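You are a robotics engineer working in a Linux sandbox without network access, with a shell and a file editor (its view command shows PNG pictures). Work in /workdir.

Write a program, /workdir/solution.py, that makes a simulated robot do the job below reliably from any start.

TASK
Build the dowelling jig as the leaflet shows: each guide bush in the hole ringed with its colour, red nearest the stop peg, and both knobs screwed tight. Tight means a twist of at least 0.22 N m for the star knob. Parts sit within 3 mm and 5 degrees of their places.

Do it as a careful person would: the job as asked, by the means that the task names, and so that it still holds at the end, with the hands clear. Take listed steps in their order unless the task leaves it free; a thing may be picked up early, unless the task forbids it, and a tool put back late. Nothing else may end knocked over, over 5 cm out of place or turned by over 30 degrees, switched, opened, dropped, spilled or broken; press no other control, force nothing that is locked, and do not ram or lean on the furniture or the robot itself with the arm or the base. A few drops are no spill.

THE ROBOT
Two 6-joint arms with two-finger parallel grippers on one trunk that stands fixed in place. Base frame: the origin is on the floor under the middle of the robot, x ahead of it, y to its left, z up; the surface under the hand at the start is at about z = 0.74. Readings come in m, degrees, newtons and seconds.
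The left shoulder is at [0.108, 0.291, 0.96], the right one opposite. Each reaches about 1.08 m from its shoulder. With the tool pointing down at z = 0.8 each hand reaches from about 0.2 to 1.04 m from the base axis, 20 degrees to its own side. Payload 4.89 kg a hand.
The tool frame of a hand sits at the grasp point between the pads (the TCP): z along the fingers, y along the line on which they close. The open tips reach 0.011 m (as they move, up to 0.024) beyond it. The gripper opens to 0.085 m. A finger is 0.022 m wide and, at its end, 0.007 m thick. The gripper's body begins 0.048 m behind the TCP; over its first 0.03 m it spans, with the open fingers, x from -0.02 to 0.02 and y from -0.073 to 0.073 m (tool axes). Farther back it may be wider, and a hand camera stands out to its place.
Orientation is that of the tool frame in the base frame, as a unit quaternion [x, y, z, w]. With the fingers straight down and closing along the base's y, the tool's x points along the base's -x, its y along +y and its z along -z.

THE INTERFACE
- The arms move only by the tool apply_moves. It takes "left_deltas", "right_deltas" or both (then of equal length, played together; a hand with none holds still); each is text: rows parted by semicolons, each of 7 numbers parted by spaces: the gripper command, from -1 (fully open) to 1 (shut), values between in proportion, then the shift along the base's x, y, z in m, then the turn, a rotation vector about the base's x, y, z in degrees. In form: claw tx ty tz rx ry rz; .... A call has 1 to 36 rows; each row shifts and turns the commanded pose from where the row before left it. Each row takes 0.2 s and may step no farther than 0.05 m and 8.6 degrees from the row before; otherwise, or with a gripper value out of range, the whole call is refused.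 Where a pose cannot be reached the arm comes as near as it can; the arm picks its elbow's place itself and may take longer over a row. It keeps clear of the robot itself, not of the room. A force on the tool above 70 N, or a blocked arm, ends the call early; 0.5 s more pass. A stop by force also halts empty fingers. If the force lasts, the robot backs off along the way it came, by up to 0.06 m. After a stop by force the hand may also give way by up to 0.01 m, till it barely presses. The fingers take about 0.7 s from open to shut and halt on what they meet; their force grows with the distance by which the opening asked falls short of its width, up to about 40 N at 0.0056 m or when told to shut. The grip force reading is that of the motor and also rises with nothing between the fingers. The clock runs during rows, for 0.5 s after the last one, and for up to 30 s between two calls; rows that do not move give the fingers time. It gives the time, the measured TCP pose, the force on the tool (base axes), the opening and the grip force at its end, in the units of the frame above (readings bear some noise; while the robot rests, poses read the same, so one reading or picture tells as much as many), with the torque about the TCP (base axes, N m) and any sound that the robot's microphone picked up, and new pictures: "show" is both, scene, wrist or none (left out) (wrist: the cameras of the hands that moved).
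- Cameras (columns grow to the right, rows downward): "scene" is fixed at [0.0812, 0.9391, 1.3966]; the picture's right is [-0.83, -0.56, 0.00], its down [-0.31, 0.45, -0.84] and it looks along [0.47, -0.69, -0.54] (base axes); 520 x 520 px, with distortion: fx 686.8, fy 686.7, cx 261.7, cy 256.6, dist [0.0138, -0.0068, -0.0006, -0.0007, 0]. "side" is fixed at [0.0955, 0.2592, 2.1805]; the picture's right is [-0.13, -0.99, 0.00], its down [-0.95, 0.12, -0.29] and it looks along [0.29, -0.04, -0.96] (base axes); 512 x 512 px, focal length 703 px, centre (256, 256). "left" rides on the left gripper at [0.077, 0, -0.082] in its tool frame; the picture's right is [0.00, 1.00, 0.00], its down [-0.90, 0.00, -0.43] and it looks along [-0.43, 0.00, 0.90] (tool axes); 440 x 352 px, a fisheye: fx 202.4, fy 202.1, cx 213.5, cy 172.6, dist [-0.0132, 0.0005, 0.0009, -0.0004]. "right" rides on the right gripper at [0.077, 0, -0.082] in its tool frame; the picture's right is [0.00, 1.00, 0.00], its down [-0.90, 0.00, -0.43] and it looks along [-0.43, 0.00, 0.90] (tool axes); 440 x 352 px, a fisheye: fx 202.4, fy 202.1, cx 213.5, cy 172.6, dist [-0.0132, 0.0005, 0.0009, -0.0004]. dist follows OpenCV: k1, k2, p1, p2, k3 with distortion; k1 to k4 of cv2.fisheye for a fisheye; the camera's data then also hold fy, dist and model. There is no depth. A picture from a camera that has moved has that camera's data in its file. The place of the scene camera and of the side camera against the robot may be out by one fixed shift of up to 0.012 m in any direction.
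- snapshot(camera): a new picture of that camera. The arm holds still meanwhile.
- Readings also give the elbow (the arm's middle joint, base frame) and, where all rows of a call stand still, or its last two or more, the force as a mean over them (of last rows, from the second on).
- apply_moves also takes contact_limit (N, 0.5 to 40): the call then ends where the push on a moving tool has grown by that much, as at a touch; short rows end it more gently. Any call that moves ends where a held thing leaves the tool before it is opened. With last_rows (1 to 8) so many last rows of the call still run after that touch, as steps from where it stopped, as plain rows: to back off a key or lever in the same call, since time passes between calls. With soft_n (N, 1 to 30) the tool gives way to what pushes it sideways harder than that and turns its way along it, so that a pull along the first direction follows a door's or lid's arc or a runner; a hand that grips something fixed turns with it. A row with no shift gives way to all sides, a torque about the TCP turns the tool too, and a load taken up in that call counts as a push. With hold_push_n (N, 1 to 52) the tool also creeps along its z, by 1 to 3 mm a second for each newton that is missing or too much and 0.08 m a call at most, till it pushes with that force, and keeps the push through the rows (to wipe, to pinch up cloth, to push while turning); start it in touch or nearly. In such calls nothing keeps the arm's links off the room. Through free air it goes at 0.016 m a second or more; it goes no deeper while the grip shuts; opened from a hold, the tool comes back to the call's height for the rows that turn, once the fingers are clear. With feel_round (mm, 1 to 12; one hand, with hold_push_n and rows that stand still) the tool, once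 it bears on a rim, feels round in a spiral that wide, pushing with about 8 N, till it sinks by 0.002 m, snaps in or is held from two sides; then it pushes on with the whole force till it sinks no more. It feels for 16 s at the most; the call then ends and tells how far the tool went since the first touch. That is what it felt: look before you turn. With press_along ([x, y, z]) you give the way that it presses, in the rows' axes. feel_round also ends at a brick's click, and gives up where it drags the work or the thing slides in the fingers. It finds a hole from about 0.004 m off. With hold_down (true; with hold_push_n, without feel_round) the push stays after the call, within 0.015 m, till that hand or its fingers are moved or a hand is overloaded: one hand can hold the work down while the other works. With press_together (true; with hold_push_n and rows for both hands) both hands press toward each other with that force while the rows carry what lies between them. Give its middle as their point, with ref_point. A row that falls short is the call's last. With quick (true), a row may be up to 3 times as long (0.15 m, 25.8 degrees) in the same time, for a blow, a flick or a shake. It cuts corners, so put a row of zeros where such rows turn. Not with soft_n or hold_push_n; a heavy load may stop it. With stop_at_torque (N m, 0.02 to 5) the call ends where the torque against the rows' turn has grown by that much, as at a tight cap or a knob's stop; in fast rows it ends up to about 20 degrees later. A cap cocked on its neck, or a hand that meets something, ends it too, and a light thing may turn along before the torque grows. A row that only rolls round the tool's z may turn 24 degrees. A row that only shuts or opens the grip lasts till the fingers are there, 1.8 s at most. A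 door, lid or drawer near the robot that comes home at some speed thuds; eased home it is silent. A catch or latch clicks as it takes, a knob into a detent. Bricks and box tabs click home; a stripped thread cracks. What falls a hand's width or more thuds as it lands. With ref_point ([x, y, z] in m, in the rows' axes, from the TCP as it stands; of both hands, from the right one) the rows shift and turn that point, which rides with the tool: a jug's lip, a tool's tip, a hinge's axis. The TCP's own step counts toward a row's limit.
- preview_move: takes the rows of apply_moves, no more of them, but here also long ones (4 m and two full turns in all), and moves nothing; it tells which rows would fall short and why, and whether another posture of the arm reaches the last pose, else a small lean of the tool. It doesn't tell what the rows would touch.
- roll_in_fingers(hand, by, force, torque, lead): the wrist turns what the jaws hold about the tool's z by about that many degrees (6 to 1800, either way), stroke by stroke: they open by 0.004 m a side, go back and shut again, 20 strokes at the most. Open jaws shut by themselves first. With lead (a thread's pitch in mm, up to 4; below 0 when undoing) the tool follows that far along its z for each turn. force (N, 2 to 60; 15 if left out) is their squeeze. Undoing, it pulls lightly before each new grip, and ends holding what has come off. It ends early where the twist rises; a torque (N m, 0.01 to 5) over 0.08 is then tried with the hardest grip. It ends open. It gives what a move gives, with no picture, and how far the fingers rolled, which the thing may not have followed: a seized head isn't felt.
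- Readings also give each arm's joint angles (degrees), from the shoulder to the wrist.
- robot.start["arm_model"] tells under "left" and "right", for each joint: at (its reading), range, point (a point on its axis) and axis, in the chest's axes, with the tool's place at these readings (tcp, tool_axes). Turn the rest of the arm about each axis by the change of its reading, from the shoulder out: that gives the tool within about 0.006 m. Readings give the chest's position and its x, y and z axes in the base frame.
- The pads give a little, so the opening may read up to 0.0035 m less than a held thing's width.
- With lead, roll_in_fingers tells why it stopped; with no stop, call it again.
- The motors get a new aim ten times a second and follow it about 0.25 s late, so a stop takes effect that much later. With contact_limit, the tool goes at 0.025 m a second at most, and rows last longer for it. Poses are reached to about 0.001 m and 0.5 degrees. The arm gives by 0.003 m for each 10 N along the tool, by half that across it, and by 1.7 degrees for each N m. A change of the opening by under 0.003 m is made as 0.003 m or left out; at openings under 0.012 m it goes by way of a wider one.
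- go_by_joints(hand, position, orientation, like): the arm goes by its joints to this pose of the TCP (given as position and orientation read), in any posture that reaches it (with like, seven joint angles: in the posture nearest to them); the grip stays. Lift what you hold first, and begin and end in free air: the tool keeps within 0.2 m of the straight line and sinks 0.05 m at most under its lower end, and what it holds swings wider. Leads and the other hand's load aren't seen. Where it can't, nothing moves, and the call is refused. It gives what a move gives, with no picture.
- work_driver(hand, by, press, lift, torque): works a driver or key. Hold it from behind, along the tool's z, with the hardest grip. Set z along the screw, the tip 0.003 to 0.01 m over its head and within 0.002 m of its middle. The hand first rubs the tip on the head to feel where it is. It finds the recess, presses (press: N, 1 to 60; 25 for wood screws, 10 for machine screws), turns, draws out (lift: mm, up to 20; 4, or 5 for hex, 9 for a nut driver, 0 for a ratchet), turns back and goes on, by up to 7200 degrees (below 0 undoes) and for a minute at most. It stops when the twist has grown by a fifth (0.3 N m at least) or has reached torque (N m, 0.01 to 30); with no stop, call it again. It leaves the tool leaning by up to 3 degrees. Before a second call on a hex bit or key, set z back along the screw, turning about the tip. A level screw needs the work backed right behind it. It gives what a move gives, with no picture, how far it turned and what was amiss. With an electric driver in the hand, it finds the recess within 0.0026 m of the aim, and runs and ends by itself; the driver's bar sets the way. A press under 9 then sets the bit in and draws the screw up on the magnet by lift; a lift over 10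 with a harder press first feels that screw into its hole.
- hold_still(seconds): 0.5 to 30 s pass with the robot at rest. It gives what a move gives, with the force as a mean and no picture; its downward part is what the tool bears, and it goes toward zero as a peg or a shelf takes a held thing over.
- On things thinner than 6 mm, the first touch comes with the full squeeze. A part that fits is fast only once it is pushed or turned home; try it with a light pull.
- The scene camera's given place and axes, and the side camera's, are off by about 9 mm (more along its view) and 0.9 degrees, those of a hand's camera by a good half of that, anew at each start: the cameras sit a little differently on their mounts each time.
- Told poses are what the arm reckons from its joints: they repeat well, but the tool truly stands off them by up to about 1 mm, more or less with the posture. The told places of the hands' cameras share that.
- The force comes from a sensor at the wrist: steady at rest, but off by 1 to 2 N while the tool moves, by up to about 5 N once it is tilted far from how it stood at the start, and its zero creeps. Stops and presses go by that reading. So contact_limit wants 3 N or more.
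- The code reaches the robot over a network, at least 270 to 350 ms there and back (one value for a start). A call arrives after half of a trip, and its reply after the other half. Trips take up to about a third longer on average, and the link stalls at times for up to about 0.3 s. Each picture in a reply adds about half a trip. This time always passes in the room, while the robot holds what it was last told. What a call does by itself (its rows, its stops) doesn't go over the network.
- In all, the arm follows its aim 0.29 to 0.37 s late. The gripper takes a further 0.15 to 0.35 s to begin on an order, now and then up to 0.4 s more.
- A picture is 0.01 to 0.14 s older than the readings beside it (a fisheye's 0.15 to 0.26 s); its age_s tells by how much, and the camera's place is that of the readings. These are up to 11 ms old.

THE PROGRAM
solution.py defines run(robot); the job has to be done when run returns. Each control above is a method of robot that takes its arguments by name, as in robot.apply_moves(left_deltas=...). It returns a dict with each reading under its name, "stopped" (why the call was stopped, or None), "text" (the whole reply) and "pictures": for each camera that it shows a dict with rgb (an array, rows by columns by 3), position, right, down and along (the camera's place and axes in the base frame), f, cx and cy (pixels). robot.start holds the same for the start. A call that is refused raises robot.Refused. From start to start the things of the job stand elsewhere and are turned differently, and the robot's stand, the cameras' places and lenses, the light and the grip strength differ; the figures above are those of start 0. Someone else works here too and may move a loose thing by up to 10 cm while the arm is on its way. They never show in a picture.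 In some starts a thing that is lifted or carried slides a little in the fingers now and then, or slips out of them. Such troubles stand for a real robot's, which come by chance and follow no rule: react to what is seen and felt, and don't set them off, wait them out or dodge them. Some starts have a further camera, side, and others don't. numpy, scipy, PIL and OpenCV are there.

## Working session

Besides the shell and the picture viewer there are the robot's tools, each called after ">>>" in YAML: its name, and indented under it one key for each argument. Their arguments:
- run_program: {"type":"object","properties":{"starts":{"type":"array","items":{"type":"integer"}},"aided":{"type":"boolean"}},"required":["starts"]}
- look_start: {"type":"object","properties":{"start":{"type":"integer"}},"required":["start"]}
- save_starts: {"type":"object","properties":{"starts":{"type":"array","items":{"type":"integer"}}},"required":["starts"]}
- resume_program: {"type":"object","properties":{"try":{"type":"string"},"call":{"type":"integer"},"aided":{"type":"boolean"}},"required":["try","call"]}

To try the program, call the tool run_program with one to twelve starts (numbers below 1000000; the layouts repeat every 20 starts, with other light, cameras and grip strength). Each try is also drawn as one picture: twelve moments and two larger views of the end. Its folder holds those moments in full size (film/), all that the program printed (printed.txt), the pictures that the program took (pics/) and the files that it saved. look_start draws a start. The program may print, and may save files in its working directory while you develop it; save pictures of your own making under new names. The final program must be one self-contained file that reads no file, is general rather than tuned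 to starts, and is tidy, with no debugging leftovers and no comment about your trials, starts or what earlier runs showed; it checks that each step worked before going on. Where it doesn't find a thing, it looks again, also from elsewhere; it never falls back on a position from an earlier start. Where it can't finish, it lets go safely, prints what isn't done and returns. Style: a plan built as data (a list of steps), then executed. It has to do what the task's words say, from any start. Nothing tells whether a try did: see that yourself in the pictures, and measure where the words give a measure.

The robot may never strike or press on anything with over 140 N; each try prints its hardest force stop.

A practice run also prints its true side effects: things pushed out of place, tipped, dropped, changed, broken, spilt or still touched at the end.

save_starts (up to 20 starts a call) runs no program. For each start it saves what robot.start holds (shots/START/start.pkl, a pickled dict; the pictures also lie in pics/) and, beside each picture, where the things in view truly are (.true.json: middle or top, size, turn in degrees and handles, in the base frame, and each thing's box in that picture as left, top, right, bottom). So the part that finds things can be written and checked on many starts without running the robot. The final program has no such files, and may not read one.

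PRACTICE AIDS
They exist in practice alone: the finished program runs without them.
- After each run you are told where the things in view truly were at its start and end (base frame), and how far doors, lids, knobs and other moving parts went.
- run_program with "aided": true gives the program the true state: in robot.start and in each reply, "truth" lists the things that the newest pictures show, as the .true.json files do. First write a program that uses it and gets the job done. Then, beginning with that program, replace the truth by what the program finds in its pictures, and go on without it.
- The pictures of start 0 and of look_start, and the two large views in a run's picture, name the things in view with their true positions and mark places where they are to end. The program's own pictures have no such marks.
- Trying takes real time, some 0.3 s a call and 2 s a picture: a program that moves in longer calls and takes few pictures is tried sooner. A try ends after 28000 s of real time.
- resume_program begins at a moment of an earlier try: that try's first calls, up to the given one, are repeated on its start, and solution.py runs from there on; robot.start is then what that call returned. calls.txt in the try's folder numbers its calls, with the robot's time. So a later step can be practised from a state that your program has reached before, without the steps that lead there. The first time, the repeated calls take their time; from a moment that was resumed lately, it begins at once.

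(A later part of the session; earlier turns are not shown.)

>>> run_program:
  starts: [80,89,83,81,91,82]
  aided: true

```text
start 80: the program ran to its end; ended at 1146 s after 215 calls; force stops 0; side effects: none; picture: runs/012_start80/film.png
truly, at the start (base frame, m): black jig base middle [0.581, 0.124, 0.787], turned 71.0 degrees; stop peg middle [0.474, 0.481, 0.758], turned -26.0 degrees; cherry fence middle [0.4, 0.228, 0.751], turned 100.0 degrees; red guide bush middle [0.748, 0.067, 0.753], turned -166.0 degrees; yellow guide bush middle [0.5, 0.379, 0.753], turned 116.0 degrees; blue guide bush middle [0.559, 0.43, 0.753], turned -159.0 degrees; maple guide bar middle [0.656, 0.492, 0.749], turned 74.0 degrees; walnut spacer middle [0.585, -0.206, 0.757], turned 157.0 degrees; wide washer middle [0.47, -0.123, 0.763], turned -90.0 degrees; walnut spacer middle [0.364, -0.015, 0.757], turned 139.0 degrees; wide washer middle [0.47, -0.187, 0.763], turned -90.0 degrees; star knob middle [0.708, -0.199, 0.751], turned -127.0 degrees; star knob middle [0.679, -0.078, 0.751], turned 61.0 degrees; dowelling jig leaflet middle [0.885, 0.161, 0.873], turned -86.0 degrees
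truly, at the end (base frame, m): black jig base middle [0.586, 0.12, 0.787], turned 65.0 degrees; stop peg middle [0.54, 0.062, 0.768], turned -25.0 degrees; cherry fence middle [0.54, 0.142, 0.771], turned -115.0 degrees; red guide bush middle [0.549, 0.088, 0.814], turned 169.0 degrees; yellow guide bush middle [0.568, 0.129, 0.814], turned 92.0 degrees; blue guide bush middle [0.587, 0.169, 0.814], turned -124.0 degrees; maple guide bar middle [0.568, 0.129, 0.807], turned 65.0 degrees; walnut spacer middle [0.613, 0.224, 0.781], turned -67.0 degrees; wide washer middle [0.523, 0.034, 0.817], turned -115.0 degrees; walnut spacer middle [0.522, 0.034, 0.781], turned 73.0 degrees; wide washer middle [0.612, 0.223, 0.817], turned -55.0 degrees; star knob middle [0.612, 0.224, 0.83], turned -26.0 degrees; star knob middle [0.522, 0.034, 0.83], turned 90.0 degrees
Trouble: the stop peg is not where it was. | The jig is built.

start 89: the program ran to its end; ended at 997 s after 201 calls; force stops 0; side effects: none; picture: runs/012_start89/film.png
truly, at the start (base frame, m): black jig base middle [0.631, 0.001, 0.787], turned -93.0 degrees; stop peg middle [0.533, 0.215, 0.75], turned 57.0 degrees; cherry fence middle [0.427, 0.161, 0.751], turned -77.0 degrees; red guide bush middle [0.8, -0.083, 0.753], turned -76.0 degrees; yellow guide bush middle [0.47, -0.018, 0.753], turned 51.0 degrees; blue guide bush middle [0.814, 0.094, 0.753], turned -160.0 degrees; maple guide bar middle [0.604, 0.377, 0.749], turned 103.0 degrees; walnut spacer middle [0.569, -0.201, 0.757], turned -67.0 degrees; wide washer middle [0.52, -0.273, 0.763], turned -90.0 degrees; walnut spacer middle [0.454, -0.251, 0.757], turned 31.0 degrees; wide washer middle [0.52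, -0.337, 0.763], turned -90.0 degrees; star knob middle [0.646, -0.446, 0.751], turned -13.0 degrees; star knob middle [0.887, -0.343, 0.751], turned 160.0 degrees
truly, at the end (base frame, m): black jig base middle [0.631, 0.005, 0.787], turned -94.0 degrees; stop peg middle [0.651, 0.076, 0.768], turned -87.0 degrees; cherry fence middle [0.68, 0.002, 0.771], turned 86.0 degrees; red guide bush middle [0.654, 0.049, 0.814], turned -49.0 degrees; yellow guide bush middle [0.651, 0.004, 0.814], turned 79.0 degrees; blue guide bush middle [0.648, -0.041, 0.814], turned 106.0 degrees; maple guide bar middle [0.651, 0.004, 0.807], turned -94.0 degrees; walnut spacer middle [0.657, 0.108, 0.781], turned -82.0 degrees; wide washer middle [0.657, 0.109, 0.817], turned -33.0 degrees; walnut spacer middle [0.645, -0.101, 0.781], turned 29.0 degrees; wide washer middle [0.644, -0.101, 0.817], turned -34.0 degrees; star knob middle [0.644, -0.101, 0.83], turned 58.0 degrees; star knob middle [0.657, 0.108, 0.83], turned -122.0 degrees
The jig is built.

start 83: the program ran to its end; ended at 217 s after 44 calls; force stops 0; side effects: none; picture: runs/012_start83/film.png
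truly, at the start (base frame, m): black jig base middle [0.495, -0.04, 0.787], turned -90.0 degrees; stop peg middle [0.279, 0.273, 0.758], turned 81.0 degrees; cherry fence middle [0.335, 0.13, 0.765], turned -90.0 degrees; red guide bush middle [0.427, 0.136, 0.753], turned 156.0 degrees; yellow guide bush middle [0.645, -0.106, 0.753], turned -112.0 degrees; blue guide bush middle [0.387, -0.12, 0.753], turned -22.0 degrees; maple guide bar middle [0.628, 0.324, 0.749], turned -87.0 degrees; walnut spacer middle [0.461, -0.379, 0.757], turned 48.0 degrees; wide washer middle [0.37, -0.273, 0.763], turned -90.0 degrees; walnut spacer middle [0.581, -0.263, 0.757], turned 125.0 degrees; wide washer middle [0.37, -0.337, 0.763], turned -90.0 degrees; star knob middle [0.468, -0.282, 0.751], turned -12.0 degrees; star knob middle [0.299, -0.317, 0.751], turned 108.0 degrees; dowelling jig leaflet middle [0.793, -0.061, 0.873], turned -91.0 degrees
truly, at the end (base frame, m): black jig base middle [0.495, -0.04, 0.787], turned -90.0 degrees; stop peg middle [0.279, 0.273, 0.758], turned 81.0 degrees; cherry fence middle [0.335, 0.13, 0.765], turned -90.0 degrees; red guide bush middle [0.427, 0.136, 0.753], turned 156.0 degrees; yellow guide bush middle [0.645, -0.106, 0.753], turned -112.0 degrees; blue guide bush middle [0.387, -0.12, 0.753], turned -22.0 degrees; maple guide bar middle [0.628, 0.324, 0.749], turned -87.0 degrees; walnut spacer middle [0.461, -0.379, 0.757], turned 48.0 degrees; wide washer middle [0.37, -0.273, 0.763], turned -90.0 degrees; walnut spacer middle [0.581, -0.263, 0.757], turned 125.0 degrees; wide washer middle [0.37, -0.337, 0.763], turned -90.0 degrees; star knob middle [0.468, -0.282, 0.751], turned -12.0 degrees; star knob middle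 [0.299, -0.317, 0.751], turned 108.0 degrees
Trouble: the stop peg could not be gripped. | Trouble: the stop peg could not be gripped. | Trouble: the stop peg could not be gripped. | Trouble: the stop peg could not be gripped. | Trouble: the stop peg could not be gripped. | Trouble: the stop peg could not be gripped. | Trouble: the stop peg could not be gripped. | Stopped, as the stop peg could not be fitted. | Not done: stop peg, fence, first spacer, second spacer, guide bar, red bush, yellow bush, blue bush, first washer, second washer, first knob, second knob

start 81: the program ran to its end; ended at 100 s after 19 calls; force stops 0; side effects: none; picture: runs/012_start81/film.png
truly, at the start (base frame, m): black jig base middle [0.661, 0.036, 0.787], turned 168.0 degrees; stop peg middle [0.542, -0.103, 0.758], turned 40.0 degrees; cherry fence middle [0.449, -0.076, 0.761], turned -109.0 degrees; red guide bush middle [0.437, 0.222, 0.753], turned -164.0 degrees; yellow guide bush middle [0.593, 0.364, 0.753], turned 25.0 degrees; blue guide bush middle [0.731, 0.236, 0.753], turned 61.0 degrees; maple guide bar middle [0.627, 0.293, 0.749], turned 0.0 degrees; walnut spacer middle [0.451, -0.303, 0.757], turned 118.0 degrees; wide washer middle [0.52, -0.273, 0.763], turned -90.0 degrees; walnut spacer middle [0.751, -0.304, 0.757], turned 170.0 degrees; wide washer middle [0.52, -0.337, 0.763], turned -90.0 degrees; star knob middle [0.727, -0.194, 0.751], turned -8.0 degrees; star knob middle [0.629, -0.377, 0.751], turned 98.0 degrees
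truly, at the end (base frame, m): black jig base middle [0.661, 0.036, 0.787], turned 168.0 degrees; stop peg middle [0.542, -0.103, 0.758], turned 40.0 degrees; cherry fence middle [0.449, -0.076, 0.761], turned -109.0 degrees; red guide bush middle [0.437, 0.222, 0.753], turned -164.0 degrees; yellow guide bush middle [0.593, 0.364, 0.753], turned 25.0 degrees; blue guide bush middle [0.731, 0.236, 0.753], turned 61.0 degrees; maple guide bar middle [0.627, 0.293, 0.749], turned 0.0 degrees; walnut spacer middle [0.451, -0.303, 0.757], turned 118.0 degrees; wide washer middle [0.52, -0.273, 0.763], turned -90.0 degrees; walnut spacer middle [0.751, -0.304, 0.757], turned 170.0 degrees; wide washer middle [0.52, -0.337, 0.763], turned -90.0 degrees; star knob middle [0.727, -0.194, 0.751], turned -8.0 degrees; star knob middle [0.629, -0.377, 0.751], turned 98.0 degrees
Stopped, as no base is to be seen. | Not done: stop peg, fence, first spacer, second spacer, guide bar, red bush, yellow bush, blue bush, first washer, second washer, first knob, second knob

start 91: the program ran to its end; ended at 1045 s after 197 calls; force stops 0; side effects: none; picture: runs/012_start91/film.png
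truly, at the start (base frame, m): black jig base middle [0.695, 0.11, 0.787], turned -90.0 degrees; stop peg middle [0.798, 0.098, 0.758], turned -59.0 degrees; cherry fence middle [0.49, 0.322, 0.759], turned 89.0 degrees; red guide bush middle [0.64, 0.472, 0.753], turned -5.0 degrees; yellow guide bush middle [0.639, 0.358, 0.754], turned 125.0 degrees; blue guide bush middle [0.487, 0.158, 0.753], turned 90.0 degrees; maple guide bar middle [0.808, 0.437, 0.749], turned 16.0 degrees; walnut spacer middle [0.565, -0.055, 0.757], turned 34.0 degrees; wide washer middle [0.57, -0.123, 0.763], turned -90.0 degrees; walnut spacer middle [0.769, -0.079, 0.757], turned 39.0 degrees; wide washer middle [0.57, -0.187, 0.763], turned -90.0 degrees; star knob middle [0.819, -0.222, 0.751], turned -121.0 degrees; star knob middle [0.833, 0.011, 0.751], turned -151.0 degrees
truly, at the end (base frame, m): black jig base middle [0.683, 0.112, 0.787], turned -98.0 degrees; stop peg middle [0.709, 0.18, 0.768], turned -139.0 degrees; cherry fence middle [0.733, 0.105, 0.771], turned -98.0 degrees; red guide bush middle [0.709, 0.154, 0.814], turned -27.0 degrees; yellow guide bush middle [0.703, 0.109, 0.814], turned -49.0 degrees; blue guide bush middle [0.697, 0.064, 0.814], turned -5.0 degrees; maple guide bar middle [0.703, 0.109, 0.807], turned -98.0 degrees; walnut spacer middle [0.688, 0.005, 0.781], turned -52.0 degrees; wide washer middle [0.717, 0.213, 0.817], turned -83.0 degrees; walnut spacer middle [0.718, 0.213, 0.781], turned -26.0 degrees; wide washer middle [0.688, 0.005, 0.817], turned -53.0 degrees; star knob middle [0.689, 0.005, 0.83], turned -68.0 degrees; star knob middle [0.718, 0.213, 0.83], turned 150.0 degrees
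Trouble: the spacer is not where it was. | Trouble: the washer is not where it was. | The jig is built.

start 82: the program ran to its end; ended at 936 s after 178 calls; force stops 0; side effects: none; picture: runs/012_start82/film.png
truly, at the start (base frame, m): black jig base middle [0.421, -0.102, 0.787], turned -177.0 degrees; stop peg middle [0.6, 0.066, 0.758], turned 2.0 degrees; cherry fence middle [0.433, 0.226, 0.764], turned 84.0 degrees; red guide bush middle [0.28, 0.089, 0.753], turned -43.0 degrees; yellow guide bush middle [0.589, 0.169, 0.753], turned -170.0 degrees; blue guide bush middle [0.548, 0.023, 0.753], turned 175.0 degrees; maple guide bar middle [0.656, 0.365, 0.749], turned 31.0 degrees; walnut spacer middle [0.425, -0.326, 0.757], turned 106.0 degrees; wide washer middle [0.37, -0.223, 0.763], turned -90.0 degrees; walnut spacer middle [0.401, -0.394, 0.757], turned 67.0 degrees; wide washer middle [0.37, -0.287, 0.763], turned -90.0 degrees; star knob middle [0.427, 0.019, 0.751], turned 11.0 degrees; star knob middle [0.553, -0.246, 0.751], turned -45.0 degrees; dowelling jig leaflet middle [0.785, -0.03, 0.873], turned -95.0 degrees
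truly, at the end (base frame, m): black jig base middle [0.421, -0.101, 0.787], turned -179.0 degrees; stop peg middle [0.493, -0.116, 0.768], turned 3.0 degrees; cherry fence middle [0.422, -0.151, 0.771], turned 1.0 degrees; red guide bush middle [0.466, -0.12, 0.814], turned -40.0 degrees; yellow guide bush middle [0.421, -0.121, 0.814], turned -109.0 degrees; blue guide bush middle [0.376, -0.122, 0.814], turned -124.0 degrees; maple guide bar middle [0.421, -0.121, 0.807], turned -179.0 degrees; walnut spacer middle [0.527, -0.12, 0.781], turned -148.0 degrees; wide washer middle [0.527, -0.119, 0.817], turned -150.0 degrees; walnut spacer middle [0.317, -0.123, 0.781], turned 167.0 degrees; wide washer middle [0.316, -0.123, 0.817], turned -60.0 degrees; star knob middle [0.317, -0.123, 0.83], turned 91.0 degrees; star knob middle [0.527, -0.119, 0.83], turned -94.0 degrees
Trouble: the red bush is not where it was. | The jig is built.
```

```bash
cd /workdir && ls && ls runs | tail -20 && wc -l src/*.py && cat runs/012_start83/out.txt | head -80
```

```text
build.sh
dbg.py
dev.py
ds.py
ex1.py
ex2.py
ex3.py
ex4.py
ex5.py
ex6.py
fake.py
lib_both.py
lib_cal.py
lib_cam.py
lib_motion.py
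loads.py
mont.py
pics
runs
shots
solution.py
src
start0
t1.py
t10.py
t11.py
t12.py
t13.py
t14.py
t15.py
t2.py
t3.py
t4.py
t4.sh
t5.py
t6.py
t7.py
t8.py
t9.py
tools_truth.py
v
wrap.py
009_start43
009_start46
009_start48
009_start54
009_start57
009_start58
010_start48
010_start57
011_start60
011_start63
011_start65
011_start68
011_start77
011_start78
012_start80
012_start81
012_start82
012_start83
012_start89
012_start91
  246 src/10_geometry.py
  218 src/20_views.py
  113 src/30_fitting.py
  196 src/40_finding.py
  157 src/50_arms.py
  186 src/60_bench.py
  280 src/70_steps.py
   96 src/80_plan.py
 1492 total
leaflet 0.533801550661783 [ 0.7  -0.06  0.74]
misfit 0.32063293
misfit 0.2524874
base [(0.56, array([494.29, -40.47, 751.5 ]), 0)]
guide bar [(0.83, array([628.05, 323.9 , 749.  ]), 0)]
fence [(0.88, array([335.31, 129.34, 770.79]), 0)]
red bush [(0.86, array([427.25, 135.41, 760.  ]), 0)]
yellow bush [(0.92, array([ 643.96, -105.97,  760.  ]), 0)]
blue bush [(0.82, array([ 385.97, -120.64,  760.  ]), 0)]
washer [(0.64, array([ 368.76, -273.58,  763.5 ]), 0), (0.61, array([ 368.67, -337.57,  763.5 ]), 0)]
spacer [(0.71, array([ 579.69, -263.19,  756.75]), 0), (0.54, array([ 459.9 , -379.86,  756.75]), 0)]
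star knob [(0.59, array([ 298.07, -317.98,  754.75]), 0), (0.58, array([ 467.03, -282.72,  754.75]), 0)]
stop peg [(0.89, array([279.17, 272.24, 765.  ]), 0)]
STOP PEG 10 35.0
  hold cost 0.00 left
  seen 0.99 [0.26 0.42] 0
  seen 0.95 [0.41 0.08] 0
  at [ -0.15  -0.32 -14.24] None
Trouble: the stop peg could not be gripped.
stop peg [(0.99, array([279.54, 272.3 , 765.  ]), 0)]
  hold cost 0.00 left
  seen 0.99 [-0.46  0.44] 0
  seen 0.97 [0.21 0.09] 0
  at [ -0.95  -0.39 -16.74] None
Trouble: the stop peg could not be gripped.
stop peg [(0.99, array([279.37, 272.42, 765.  ]), 0)]
  hold cost 0.00 left
  seen 0.99 [-0.03  0.  ] 0
  seen 0.93 [0.38 0.12] 0
  at [  0.03   0.05 -12.94] None
Trouble: the stop peg could not be gripped.
stop peg [(0.9, array([280.14, 273.32, 764.44]), 8)]
  hold cost 0.00 left
  seen 0.93 [ 0.01 -0.6 ] 8
  seen 0.87 [-0.16 -0.2 ] 8
  at [ -0.63  -0.31 -45.76] None
Trouble: the stop peg could not be gripped.
stop peg [(0.96, array([280.35, 272.8 , 765.  ]), 0)]
  hold cost 0.00 left
  seen 0.98 [-1.37 -0.33] 0
  seen 0.95 [0.77 0.18] 0
  at [ -0.13   0.09 -13.64] None
Trouble: the stop peg could not be gripped.
stop peg [(1.0, array([279.58, 272.18, 765.  ]), 0)]
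  hold cost 0.00 left
  seen 0.99 [-0.65  0.56] 0
  seen 0.95 [0.6  0.03] 0
  at [  0.23  -0.44 -14.44] None
Trouble: the stop peg could not be gripped.
stop peg [(0.99, array([279.65, 272.14, 765.  ]), 0)]
  hold cost 0.00 left
  seen 0.99 [-0.51  0.26] 0
  seen 0.95 [0.59 0.17] 0
  at [  0.17  -0.21 -13.34] None
Trouble: the stop peg could not be gripped.
Stopped, as the stop peg could not be fitted.
Not done: stop peg, fence, first spacer, second spacer, guide bar, red bush, yellow bush, blue bush, first washer, second washer, first knob, second knob
```

```bash
cd /workdir && cat runs/012_start81/out.txt | head -60
```

```text
leaflet 0.6836826001416456 [ 0.85 -0.11  0.74]
misfit 0.2908436
misfit 0.22447075
base [(0.19, array([ 482.6 , -680.87,  751.5 ]), 0)]
  again [(0.07, array([270.16,  82.6 , 751.5 ]), 0), (0.06, array([ 501.53, -682.47,  751.5 ]), 0)]
base []
  again [(0.04, array([285.21, 493.61, 751.5 ]), 0), (0.04, array([ 509.73, -681.74,  751.5 ]), 0)]
Stopped, as no base is to be seen.
Not done: stop peg, fence, first spacer, second spacer, guide bar, red bush, yellow bush, blue bush, first washer, second washer, first knob, second knob
```

```bash
cd /workdir && cat src/10_geometry.py src/20_views.py
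```

```text
"""Builds the dowelling jig with two arms, guided by their hand cameras and by touch."""
from dataclasses import dataclass, field, replace
from functools import partial

import cv2
import numpy as np
from scipy.spatial.transform import Rotation

MM = 0.001
DEG = np.pi / 180
TABLE = 0.74
X, Y, Z = np.eye(3)


# ---------------------------------------------------------------- poses (4 x 4 matrices)

def make_pose(position=(0, 0, 0), axes=np.eye(3)):
    pose = np.eye(4)
    pose[:3, :3], pose[:3, 3] = axes, position
    return pose


def shift(x=0.0, y=0.0, z=0.0):
    return make_pose((x, y, z))


def turn(axis, degrees):
    return make_pose(axes=Rotation.from_rotvec(np.asarray(axis) * degrees * DEG).as_matrix())


def flat_pose(x, y, z, yaw):
    return shift(x, y, z) @ turn(Z, yaw)


def at_height(pose, z):
    return shift(z=z - pose[2, 3]) @ pose


def invert(pose):
    return np.linalg.inv(pose)


def carry(pose, points):
    return np.asarray(points) @ pose[:3, :3].T + pose[:3, 3]


def yaw_of(pose):
    return np.arctan2(pose[1, 0], pose[0, 0]) / DEG


def lean_of(pose):
    return np.arccos(np.clip(pose[2, 2], -1, 1)) / DEG


def turn_between(a, b):
    """The rotation vector, in degrees, that takes pose a to pose b."""
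    return Rotation.from_matrix(b[:3, :3] @ a[:3, :3].T).as_rotvec(degrees=True)


def distance(a, b):
    return float(np.linalg.norm(a[:3, 3] - b[:3, 3]))


def wrap(degrees, period=360):
    return (degrees + period / 2) % period - period / 2


def unit(vectors):
    return vectors / (np.linalg.norm(vectors, axis=-1, keepdims=True) + 1e-12)


def ramp(values, zero_at, one_at):
    return np.clip((values - zero_at) / (one_at - zero_at), 0, 1)


# ---------------------------------------------------------------- shapes (sizes given in mm)

def circle(diameter, x=0, y=0, lobe=0):
    """A circle, or with lobe a six-lobed star, as points in metres."""
    angles = np.linspace(0, 2 * np.pi, 48 if lobe else 28, endpoint=False)
    radii = diameter / 2 + lobe * (np.cos(6 * angles) - 1)
    return np.c_[x + radii * np.cos(angles), y + radii * np.sin(angles)] * MM


def rectangle(x0, x1, y0, y1, spacing=4):
    corners = np.array([(x0, y0), (x1, y0), (x1, y1), (x0, y1), (x0, y0)], float)
    sides = [np.linspace(a, b, max(int(np.linalg.norm(b - a) / spacing), 8), endpoint=False)
             for a, b in zip(corners, corners[1:])]
    return np.concatenate(sides) * MM


class Outline:
    """A closed line at one height, with what shows there: a paint's border, a bore or a pale line."""

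    def __init__(self, corners, z, signal):
        following = np.roll(corners, -1, axis=0)
        self.corners, self.z, self.signal = corners, z * MM, signal
        self.points = (corners + following) / 2
        self.along = unit(following - corners)
        self.outward = self.along[:, ::-1] * (1, -1)

    def samples(self, chosen, z, rise):
        count = int(chosen.sum())
        return (np.c_[self.points[chosen], np.full(count, z)], np.c_[self.along[chosen], np.zeros(count)],
                np.c_[self.outward[chosen], np.full(count, rise)])

    def seen_from(self, eye):
        """Points, tangents and outward directions of what an eye sees of it."""
        facing = eye[2] > self.z if self.z else eye[2] < 0
        return self.samples(np.full(len(self.points), facing), self.z, 0.0)


class Prism(Outline):
    """An outline drawn up from z0 to z1."""

    def __init__(self, corners, z0, z1, signal=None):
        super().__init__(corners, z1, signal)
        self.bottom = z0 * MM
        hull = cv2.convexHull(np.round(corners / MM, 2).astype(np.float32))[:, 0] * MM
        normals = unit(np.roll(hull, -1, axis=0) - hull)[:, ::-1] * (1, -1)
        self.normals = np.r_[np.c_[normals, np.zeros(len(hull))], [Z, -Z]]
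        self.offsets = np.r_[(normals * hull).sum(1), self.z, -self.bottom]

    def seen_from(self, eye):
        facing = ((eye[:2] - self.points) * self.outward).sum(1) > 0
        pieces = [self.samples(facing != (eye[2] > self.z), self.z, 1.0),
                  self.samples(facing != (eye[2] < self.bottom), self.bottom, -1.0)]
        heights = np.arange(self.bottom + MM, self.z, 2.5 * MM)
        for i in np.flatnonzero(facing != np.roll(facing, 1)):
            outward = np.r_[self.outward[i] + self.outward[i - 1], 0]
            pieces.append((np.c_[np.tile(self.corners[i], (len(heights), 1)), heights],
                           np.tile(Z, (len(heights), 1)), np.tile(outward, (len(heights), 1))))
        return tuple(np.concatenate(column) for column in zip(*pieces))

    def crossed(self, eye, points, margin, beyond=1.0):
        """Whether the sight lines from the eye to the points pass through the prism."""
        room = self.offsets + margin - self.normals @ eye
        rate = (points - eye) @ self.normals.T
        with np.errstate(divide='ignore', invalid='ignore'):
            reach = room / rate
        enter = np.where(rate < 0, reach, 0).max(1)
        leave = np.where(rate >= 0, reach, np.inf).min(1)
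        return enter < np.minimum(leave, beyond)

    def cloud(self):
        """Points over its two ends."""
        middle = self.corners.mean(0)
        rings = max(int(np.abs(self.corners - middle).max(0).min() / (5 * MM)), 1)
        flat = np.concatenate([middle + (self.corners - middle) * k / rings for k in range(1, rings + 1)])
        return np.concatenate([np.c_[flat, np.full(len(flat), z)] for z in (self.bottom, self.z)])


@dataclass(eq=False)
class Kind:
    """A kind of part. Its frame has the origin in the middle of its lowest end, with z up.

    width, grip_z: what the fingers span, and the height of their tips. period: the turn after which it looks the same.
    tilts: how it may lie. perch: how high it is laid out. least_match: how clearly it must show to count as seen.
    parts: things that ride on it, in its frame.
    """
    name: str
    paint: str
    solids: list
    marks: list = field(default_factory=list)
    width: float = 0.0
    grip_z: float = 0.0
    period: float = 0.0
    tilts: tuple = (0,)
    perch: float = 0.0
    least_match: float = 0.4
    parts: tuple = ()

    @property
    def deck(self):
        return max(outline.z for outline in self.solids[:1] + self.marks)

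    @property
    def long(self):
        return self.solids[0].corners.max() > 0.1

    @property
    def middle(self):
        return (self.solids[0].bottom + self.solids[0].z) / 2 * Z


BASE_TOP, STUD_TOP, STUD_X, STUD_Y = 24, 93, 105, 20
FENCE_X, FENCE_Y, PEG_X, PEG_Y = 70, 50, -72, 16
SHANK, SPACER_HEIGHT, BAR_HEIGHT, WASHER_HEIGHT = 14, 34, 18, 3
RINGS = {'red': (-45, 12), 'yellow': (0, 15), 'blue': (45, 18)}


def bush(colour, bore):
    shank = RINGS[colour][1]
    return Kind(colour + ' bush', colour,
                [Prism(circle(shank + 6.4), SHANK + 0.3, 25.7, colour), Prism(circle(shank), 0, SHANK)],
                [Outline(circle(bore - 0.7), z, 'bore') for z in (0, 26)],
                width=(shank + 7) * MM, grip_z=16 * MM, tilts=(0, 90, 180))


BASE = Kind('base', 'slate',
            [Prism(rectangle(-134, 134, -69, 69), 0, BASE_TOP - 1)]
            + [Prism(circle(8, x, STUD_Y), BASE_TOP, STUD_TOP) for x in (-STUD_X, STUD_X)],
            [Outline(rectangle(-134.6, 134.6, -69.6, 69.6), BASE_TOP, 'line'),
             Outline(circle(14, PEG_X, PEG_Y), BASE_TOP, 'line')]
            + [Outline(circle(10, x, FENCE_Y), BASE_TOP, 'line') for x in (-FENCE_X, FENCE_X)],
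            period=360, least_match=0.28)
PEG = Kind('stop peg', 'pale', [Prism(circle(20), SHANK + 0.5, 35.5, 'wood'), Prism(circle(12), 0.5, SHANK, 'wood')],
           width=20 * MM, grip_z=19 * MM, tilts=(0, 90, 180), least_match=0.53)
FENCE = Kind('fence', 'brown',
             [Prism(rectangle(-125, 125, -11, 11), SHANK, 38, 'brown')]
             + [Prism(circle(8, x), 0.5, SHANK, 'pale') for x in (-FENCE_X, FENCE_X)],
             width=22 * MM, grip_z=20 * MM, period=180, tilts=(0, 90, 180))
SPACER = Kind('spacer', 'brown', [Prism(circle(30), 0.5, SPACER_HEIGHT - 1, 'brown')],
              [Outline(circle(9), z, 'bore') for z in (0, SPACER_HEIGHT)], width=30 * MM, grip_z=22 * MM, tilts=(0, 90))
BAR = Kind('guide bar', 'pale', [Prism(rectangle(-123, 123, -19, 19), 0, BAR_HEIGHT, 'pale')],
           [Outline(circle(9, x), BAR_HEIGHT, 'bore') for x in (-STUD_X, STUD_X)]
           + [Outline(circle(hole, x), BAR_HEIGHT, 'bore') for x, hole in RINGS.values()]
           + [Outline(circle(hole + 15.6, x), BAR_HEIGHT, colour) for colour, (x, hole) in RINGS.items()],
           width=38 * MM, grip_z=3.5 * MM, period=360)
RED, YELLOW, BLUE = bush('red', 6), bush('yellow', 8), bush('blue', 10)
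WASHER = Kind('washer', 'steel', [Prism(circle(25.4), 0, WASHER_HEIGHT, 'steel')],
              [Outline(circle(9.3), WASHER_HEIGHT, 'bore')], width=26 * MM, grip_z=-5 * MM, perch=22 * MM)
FLAT_WASHER = replace(WASHER, grip_z=0.5 * MM, perch=0.0)
KNOB = Kind('star knob', 'black', [Prism(circle(40.5, lobe=1.7), 8, 21.5, 'black'), Prism(circle(20), 0, 8)],
            [Outline(circle(12), 22, 'brass'), Outline(circle(8), 22, 'bore')],
            width=36 * MM, grip_z=8.5 * MM, period=60)
LEAFLET = Kind('leaflet', 'paper', [Prism(rectangle(-210, 210, 0, 297, spacing=10), -2, 0, 'paper')], period=360)
LEAFLET_SLOPE, RACK_HEIGHT = 62, 18
WALL_BEHIND_LEAFLET = 0.23


def tip_reach(opening):
    """How far the finger tips stand beyond the TCP at an opening."""
    return float(np.interp(opening, (0, 0.017, 0.03, 0.043, 0.064, 0.085), (23.9, 24.2, 23.6, 22.3, 17.7, 10.7))) * MM


def hand_boxes(opening):
    """Boxes (low corner, high corner) round the fingers, their links, the palm, camera and wrist, in the tool frame."""
    gap, tip = opening / 2 / MM, tip_reach(opening) / MM
    knuckle = 63 + gap / 4
    boxes = [((-11, gap, tip - 12), (11, gap + 8, tip)), ((-11, gap, tip - 38), (11, gap + 12, tip - 12)),
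             ((-20, min(gap, 12), -48), (20, gap + 28, tip - 38))]
    boxes += [((x0, -y1, z0), (x1, -y0, z1)) for (x0, y0, z0), (x1, y1, z1) in boxes]
    boxes += [((-20, -knuckle, -78), (20, knuckle, -44)), ((-40, -knuckle, -100), (40, knuckle, -66)),
              ((-70, -50, -300), (50, 50, -85)), ((40, -28, -135), (110, 28, -66))]
    return np.array(boxes, float) * MM


# ---------------------------------------------------------------- pictures

def sample(image, pixels):
    flat = np.asarray(pixels, np.float32).reshape(-1, 2)
    padded = np.resize(flat, (-(-len(flat) // 256) * 256, 2)).reshape(-1, 256, 2)
    values = cv2.remap(image, padded, None, cv2.INTER_LINEAR, borderMode=cv2.BORDER_CONSTANT)
    return values.reshape(-1, *image.shape[2:])[:len(flat)].reshape(pixels.shape[:-1] + image.shape[2:])


def blur(image, sigma):
    return cv2.GaussianBlur(image, (0, 0), sigma)


def disc(radius):
    return cv2.getStructuringElement(cv2.MORPH_ELLIPSE, (2 * radius + 1,) * 2)


def wood(warm, green):
    return ramp(warm, 0.2, 0.36) * ramp(green, -0.2, -0.12) * ramp(green, 0.26, 0.17)


# How much a colour looks like each paint, from its log ratios against the table's colour:
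# warm is red over blue, green is green over the other two, light is the brightness.
PAINTS = {
    'table': lambda warm, green, light: ramp(warm, 0.2, 0.08) * ramp(warm, -0.4, -0.3) * ramp(light, -0.7, -0.5),
    'red': lambda warm, green, light: ramp(green, -0.08, -0.2) * ramp(warm, 0.25, 0.5),
    'yellow': lambda warm, green, light: ramp(green, 0.13, 0.25) * ramp(warm, 0.3, 0.6),
    'blue': lambda warm, green, light: ramp(warm, -0.17, -0.36),
    'wood': lambda warm, green, light: wood(warm - 0.08 + 0.2 * np.maximum(light, 0), green),
    'pale': lambda warm, green, light: wood(warm + 0.2 * np.maximum(light, 0), green) * ramp(light + 7 * green, 0.0, 0.3),
    'brown': lambda warm, green, light: wood(warm - 0.08, green) * ramp(light + 7 * green, 0.45, 0.15),
    'steel': lambda warm, green, light: ramp(warm + 2 * green, 0.55, 0.15) * ramp(warm, -0.15, 0),
    'black': lambda warm, green, light: ramp(light, -0.1, -0.45) * ramp(warm, -0.02, 0.08) * ramp(warm, 0.45, 0.3),
    'brass': lambda warm, green, light: ramp(warm, 0.3, 0.6) * ramp(green, 0.04, 0.12),
    'slate': lambda warm, green, light: ramp(warm - 0.3 * light, 0.02, 0.16) * ramp(light, 0.35, 0.15) * ramp(warm, 0.45, 0.33),
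    'paper': lambda warm, green, light: ramp(light, 0.15, 0.35) * ramp(warm, 0.05, 0.15),
}


def colour_features(logs):
    return logs[..., 0] - logs[..., 2], logs[..., 1] - (logs[..., 0] + logs[..., 2]) / 2, logs.mean(-1)


class Picture:
    """Log colours against the table's (logs), and what is worked out from them."""

    def __init__(self):
        self.cache = {}

    def remember(self, name, make):
        if name not in self.cache:
            self.cache[name] = np.ascontiguousarray(make(), np.float32)
        return self.cache[name]

    def signal(self, name):
        """A picture that is high inside a paint or bore, or on a thin pale line."""
        def make():
            warm, green, light = colour_features(self.logs)
            if name == 'bore':
                return ramp(blur(light, 5) - light, -0.3, 0.5)
            if name == 'line':
                return ramp(light - cv2.morphologyEx(light, cv2.MORPH_OPEN, np.ones((5, 5))), 0.04, 0.3)
            return PAINTS[name](warm, green, light)
        return self.remember(name, make)

    def border_match(self, name, inner, middle, outer):
        """How well the pixels on and beside a supposed edge show that edge, from 0 to 1."""
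        image = self.signal(name)
        if name == 'line':
            return sample(image, middle)
        inside = sample(image, inner)
        if name not in ('steel', 'pale', 'wood'):
            return np.clip(inside - sample(image, outer), 0, 1)
        warm, green, light = colour_features(sample(self.logs, inner) - sample(self.logs, outer))
        contrast = np.abs(warm + 2 * green) + 0.4 * np.abs(light)
        if name == 'steel':
            return ramp(inside, 0.1, 0.4) * ramp(contrast, 0.05, 0.2)
        return np.maximum(inside - sample(image, outer), 0.8 * inside * ramp(contrast, 0.05, 0.2))


class View(Picture):
    """A picture of a hand's fisheye camera, with the camera's and the tool's poses."""

    def __init__(self, picture, tool, opening, mount):
        super().__init__()
        self.rgb = picture['rgb'].astype(np.float32)
        self.focal = np.array([picture['f'], picture.get('fy', picture['f'])])
        self.centre = np.array([picture['cx'], picture['cy']])
        self.lens = np.r_[picture['dist'][:4][::-1], 1]
        axes = np.array([picture['right'], picture['down'], picture['along']]).T
        self.told = make_pose(picture['position'], Rotation.from_matrix(axes).as_matrix())
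        self.tool, self.opening, self.held = tool, opening, []
        self.remount(mount)

    def remount(self, mount):
        """Corrects the told pose of the camera by a shift and a rotation vector in its own axes."""
        camera = self.told @ make_pose(mount[:3], Rotation.from_rotvec(mount[3:]).as_matrix())
        self.eye, self.axes = camera[:3, 3], camera[:3, :3]

    def project(self, points):
        local = (points - self.eye) @ self.axes
        radius = np.hypot(local[..., 0], local[..., 1]) + 1e-12
        angle = np.arctan2(radius, local[..., 2])
        return local[..., :2] * (angle * np.polyval(self.lens, angle ** 2) / radius)[..., None] * self.focal + self.centre

    def pixel_size(self, points):
        return np.linalg.norm(points - self.eye, axis=-1) / self.focal[0]

    def in_frame(self, pixels):
        height, width = self.rgb.shape[:2]
        inside = (pixels[..., 1] > 4) & (pixels[..., 1] < height - 5)
        return inside & (np.linalg.norm(pixels - self.centre, axis=-1) < 0.47 * width)

    def behind_hand(self, points, margin):
        local = invert(self.tool)
        eye, rays = carry(local, self.eye), carry(local, points) - carry(local, self.eye)
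        hidden = np.zeros(len(points), bool)
        for low, high in hand_boxes(self.opening)[:-2]:
            with np.errstate(divide='ignore', invalid='ignore'):
                near, far = (low - margin - eye) / rays, (high + margin - eye) / rays
            hidden |= np.minimum(near, far).max(1).clip(0) < np.maximum(near, far).min(1).clip(None, 1)
        return hidden

    @property
    def clear(self):
        """1 where the picture shows the room, 0 where it shows the hand or nothing."""
        def make():
            height, width = self.rgb.shape[:2]
            pixels = np.stack(np.meshgrid(np.arange(1.5, width, 4), np.arange(1.5, height, 4)), -1)
            flat = (pixels - self.centre) / self.focal
            angle = np.linalg.norm(flat, axis=-1, keepdims=True)
            rays = np.concatenate([unit(flat) * np.sin(angle), np.cos(angle)], -1) @ self.axes.T
            hidden = self.behind_hand(self.eye + rays.reshape(-1, 3), 6 * MM).reshape(rays.shape[:2])
            return cv2.resize((self.in_frame(pixels) & ~hidden).astype(np.float32), (width, height)) > 0.99
        return self.remember('clear', make)

    @property
    def logs(self):
        """Log colours against the table's, which is the bluest large area in view."""
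        def make():
            logs = np.log(blur(self.rgb, 0.6) + 4)
            seen = logs[self.clear > 0][::7]
            warm = colour_features(seen)[0]
            table = seen[(warm > np.percentile(warm, 4)) & (warm < np.percentile(warm, 12) + 0.22)]
            return logs - np.median(table, axis=0)
        return self.remember('logs', make)

    def edge_offsets(self, name, points, steps, reach):
        """How many pixels along steps each point's edge truly lies, and how clear that edge is."""
        offsets = np.arange(-reach - 2, reach + 2.01, 0.5)
        pixels = self.project(points[:, None] + offsets[:, None] * steps[:, None])
        colours = sample(self.rgb, pixels)
        if name == 'line':
            light = colours.mean(-1)
            sharpness = light[:, 3:-3] - (light[:, :-6] + light[:, 6:]) / 2
        else:
            sharpness = np.linalg.norm(colours[:, 4:-2] - colours[:, 2:-4], axis=-1)
        match = self.border_match(name, pixels[:, :-6], pixels[:, 3:-3], pixels[:, 6:])
        offsets, rows = offsets[3:-3], np.arange(len(points))
        merit = np.sqrt(sharpness.clip(0)) * (match + 0.1) * np.exp(-0.5 * (offsets / reach) ** 2)
        best = merit[:, 1:-1].argmax(1) + 1
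        for _ in range(2):
            best = (best + np.stack([sharpness[rows, best + k] for k in (-1, 0, 1)]).argmax(0) - 1).clip(1, len(offsets) - 2)
        before, peak, after = (sharpness[rows, best + k] for k in (-1, 0, 1))
        fine = np.clip((after - before) / (2 * np.maximum(2 * peak - before - after, 1e-3)), -1, 1)
        return offsets[best] + 0.5 * fine, (match[rows, best] + 0.1) * ramp(peak, 2, 12)


def ground_grid(bounds, step, z):
    x0, x1, y0, y1 = bounds
    xs, ys = np.meshgrid(np.arange(x0, x1, step), np.arange(y0, y1, step), indexing='ij')
    return np.stack([xs, ys, np.full_like(xs, z)], -1)


def table_pattern(view, grid, step):
    """The table's mottle as seen from above, and where it shows."""
    warm, _, light = colour_features(view.logs)
    bare = view.clear * (np.abs(warm) < 0.3) * (np.abs(light) < 0.5)
    pixels = view.project(grid)
    steep = np.linalg.norm(grid[..., :2] - view.eye[:2], axis=-1) < 1.3 * (view.eye[2] - TABLE)
    mask = ((sample(cv2.erode(bare, np.ones((7, 7))), pixels) > 0.99) & steep).astype(np.float32)
    pattern = sample(blur(warm, step / (3 * MM)), pixels) * mask
    fine, coarse = (blur(pattern, sigma) / (blur(mask, sigma) + 1e-4) for sigma in (1, 5))
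    return fine - coarse, cv2.erode(mask, np.ones((5, 5)))


def calibrate(views):
    """The correction of a camera's mount that lines up the table's pattern in all views, and the misfit left."""
    eyes = np.array([view.eye[:2] for view in views])
    (x0, y0), (x1, y1) = eyes.min(0) - (0.15, 0.2), eyes.max(0) + (0.25, 0.2)
    mount = np.zeros(6)
    for step in np.repeat((6 * MM, 3 * MM, 1.5 * MM), (6, 4, 3)):
        grid = ground_grid((x0, x1, y0, y1), step, TABLE)
        patterns, masks = map(np.array, zip(*(table_pattern(view, grid, step) for view in views)))
        shared = masks.sum(0) >= 2
        slopes = np.stack(np.gradient(patterns, step, axis=(1, 2)), -1)[:, shared]
        patterns, masks = patterns[:, shared], masks[:, shared]
        mean = (patterns * masks).sum(0) / masks.sum(0)
        slope = (slopes * masks[..., None]).sum(0) / masks.sum(0)[:, None]
        effects = []
        for view in views:
            rays = grid[shared] - view.eye
            normals = np.c_[slope, -(slope * rays[:, :2]).sum(1) / rays[:, 2]]
            effects.append(np.c_[normals @ view.axes, np.cross(rays, normals) @ view.axes])
        spread = 1.48 * np.median(np.abs(patterns - mean)[masks > 0])
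        weights = masks / (1 + ((patterns - mean) / (2 * spread)) ** 2)
        shares = weights / weights.sum(0)
        effects = (effects - (effects * shares[..., None]).sum(0)).reshape(-1, 6)
        misfits = (patterns - (patterns * shares).sum(0)).ravel()
        weighted = effects.T * weights.ravel()
        mount += np.linalg.solve(weighted @ effects, weighted @ misfits)
        for view in views:
            view.remount(mount)
    for view in views:
        view.cache.clear()
    return mount, spread / mean.std()
```

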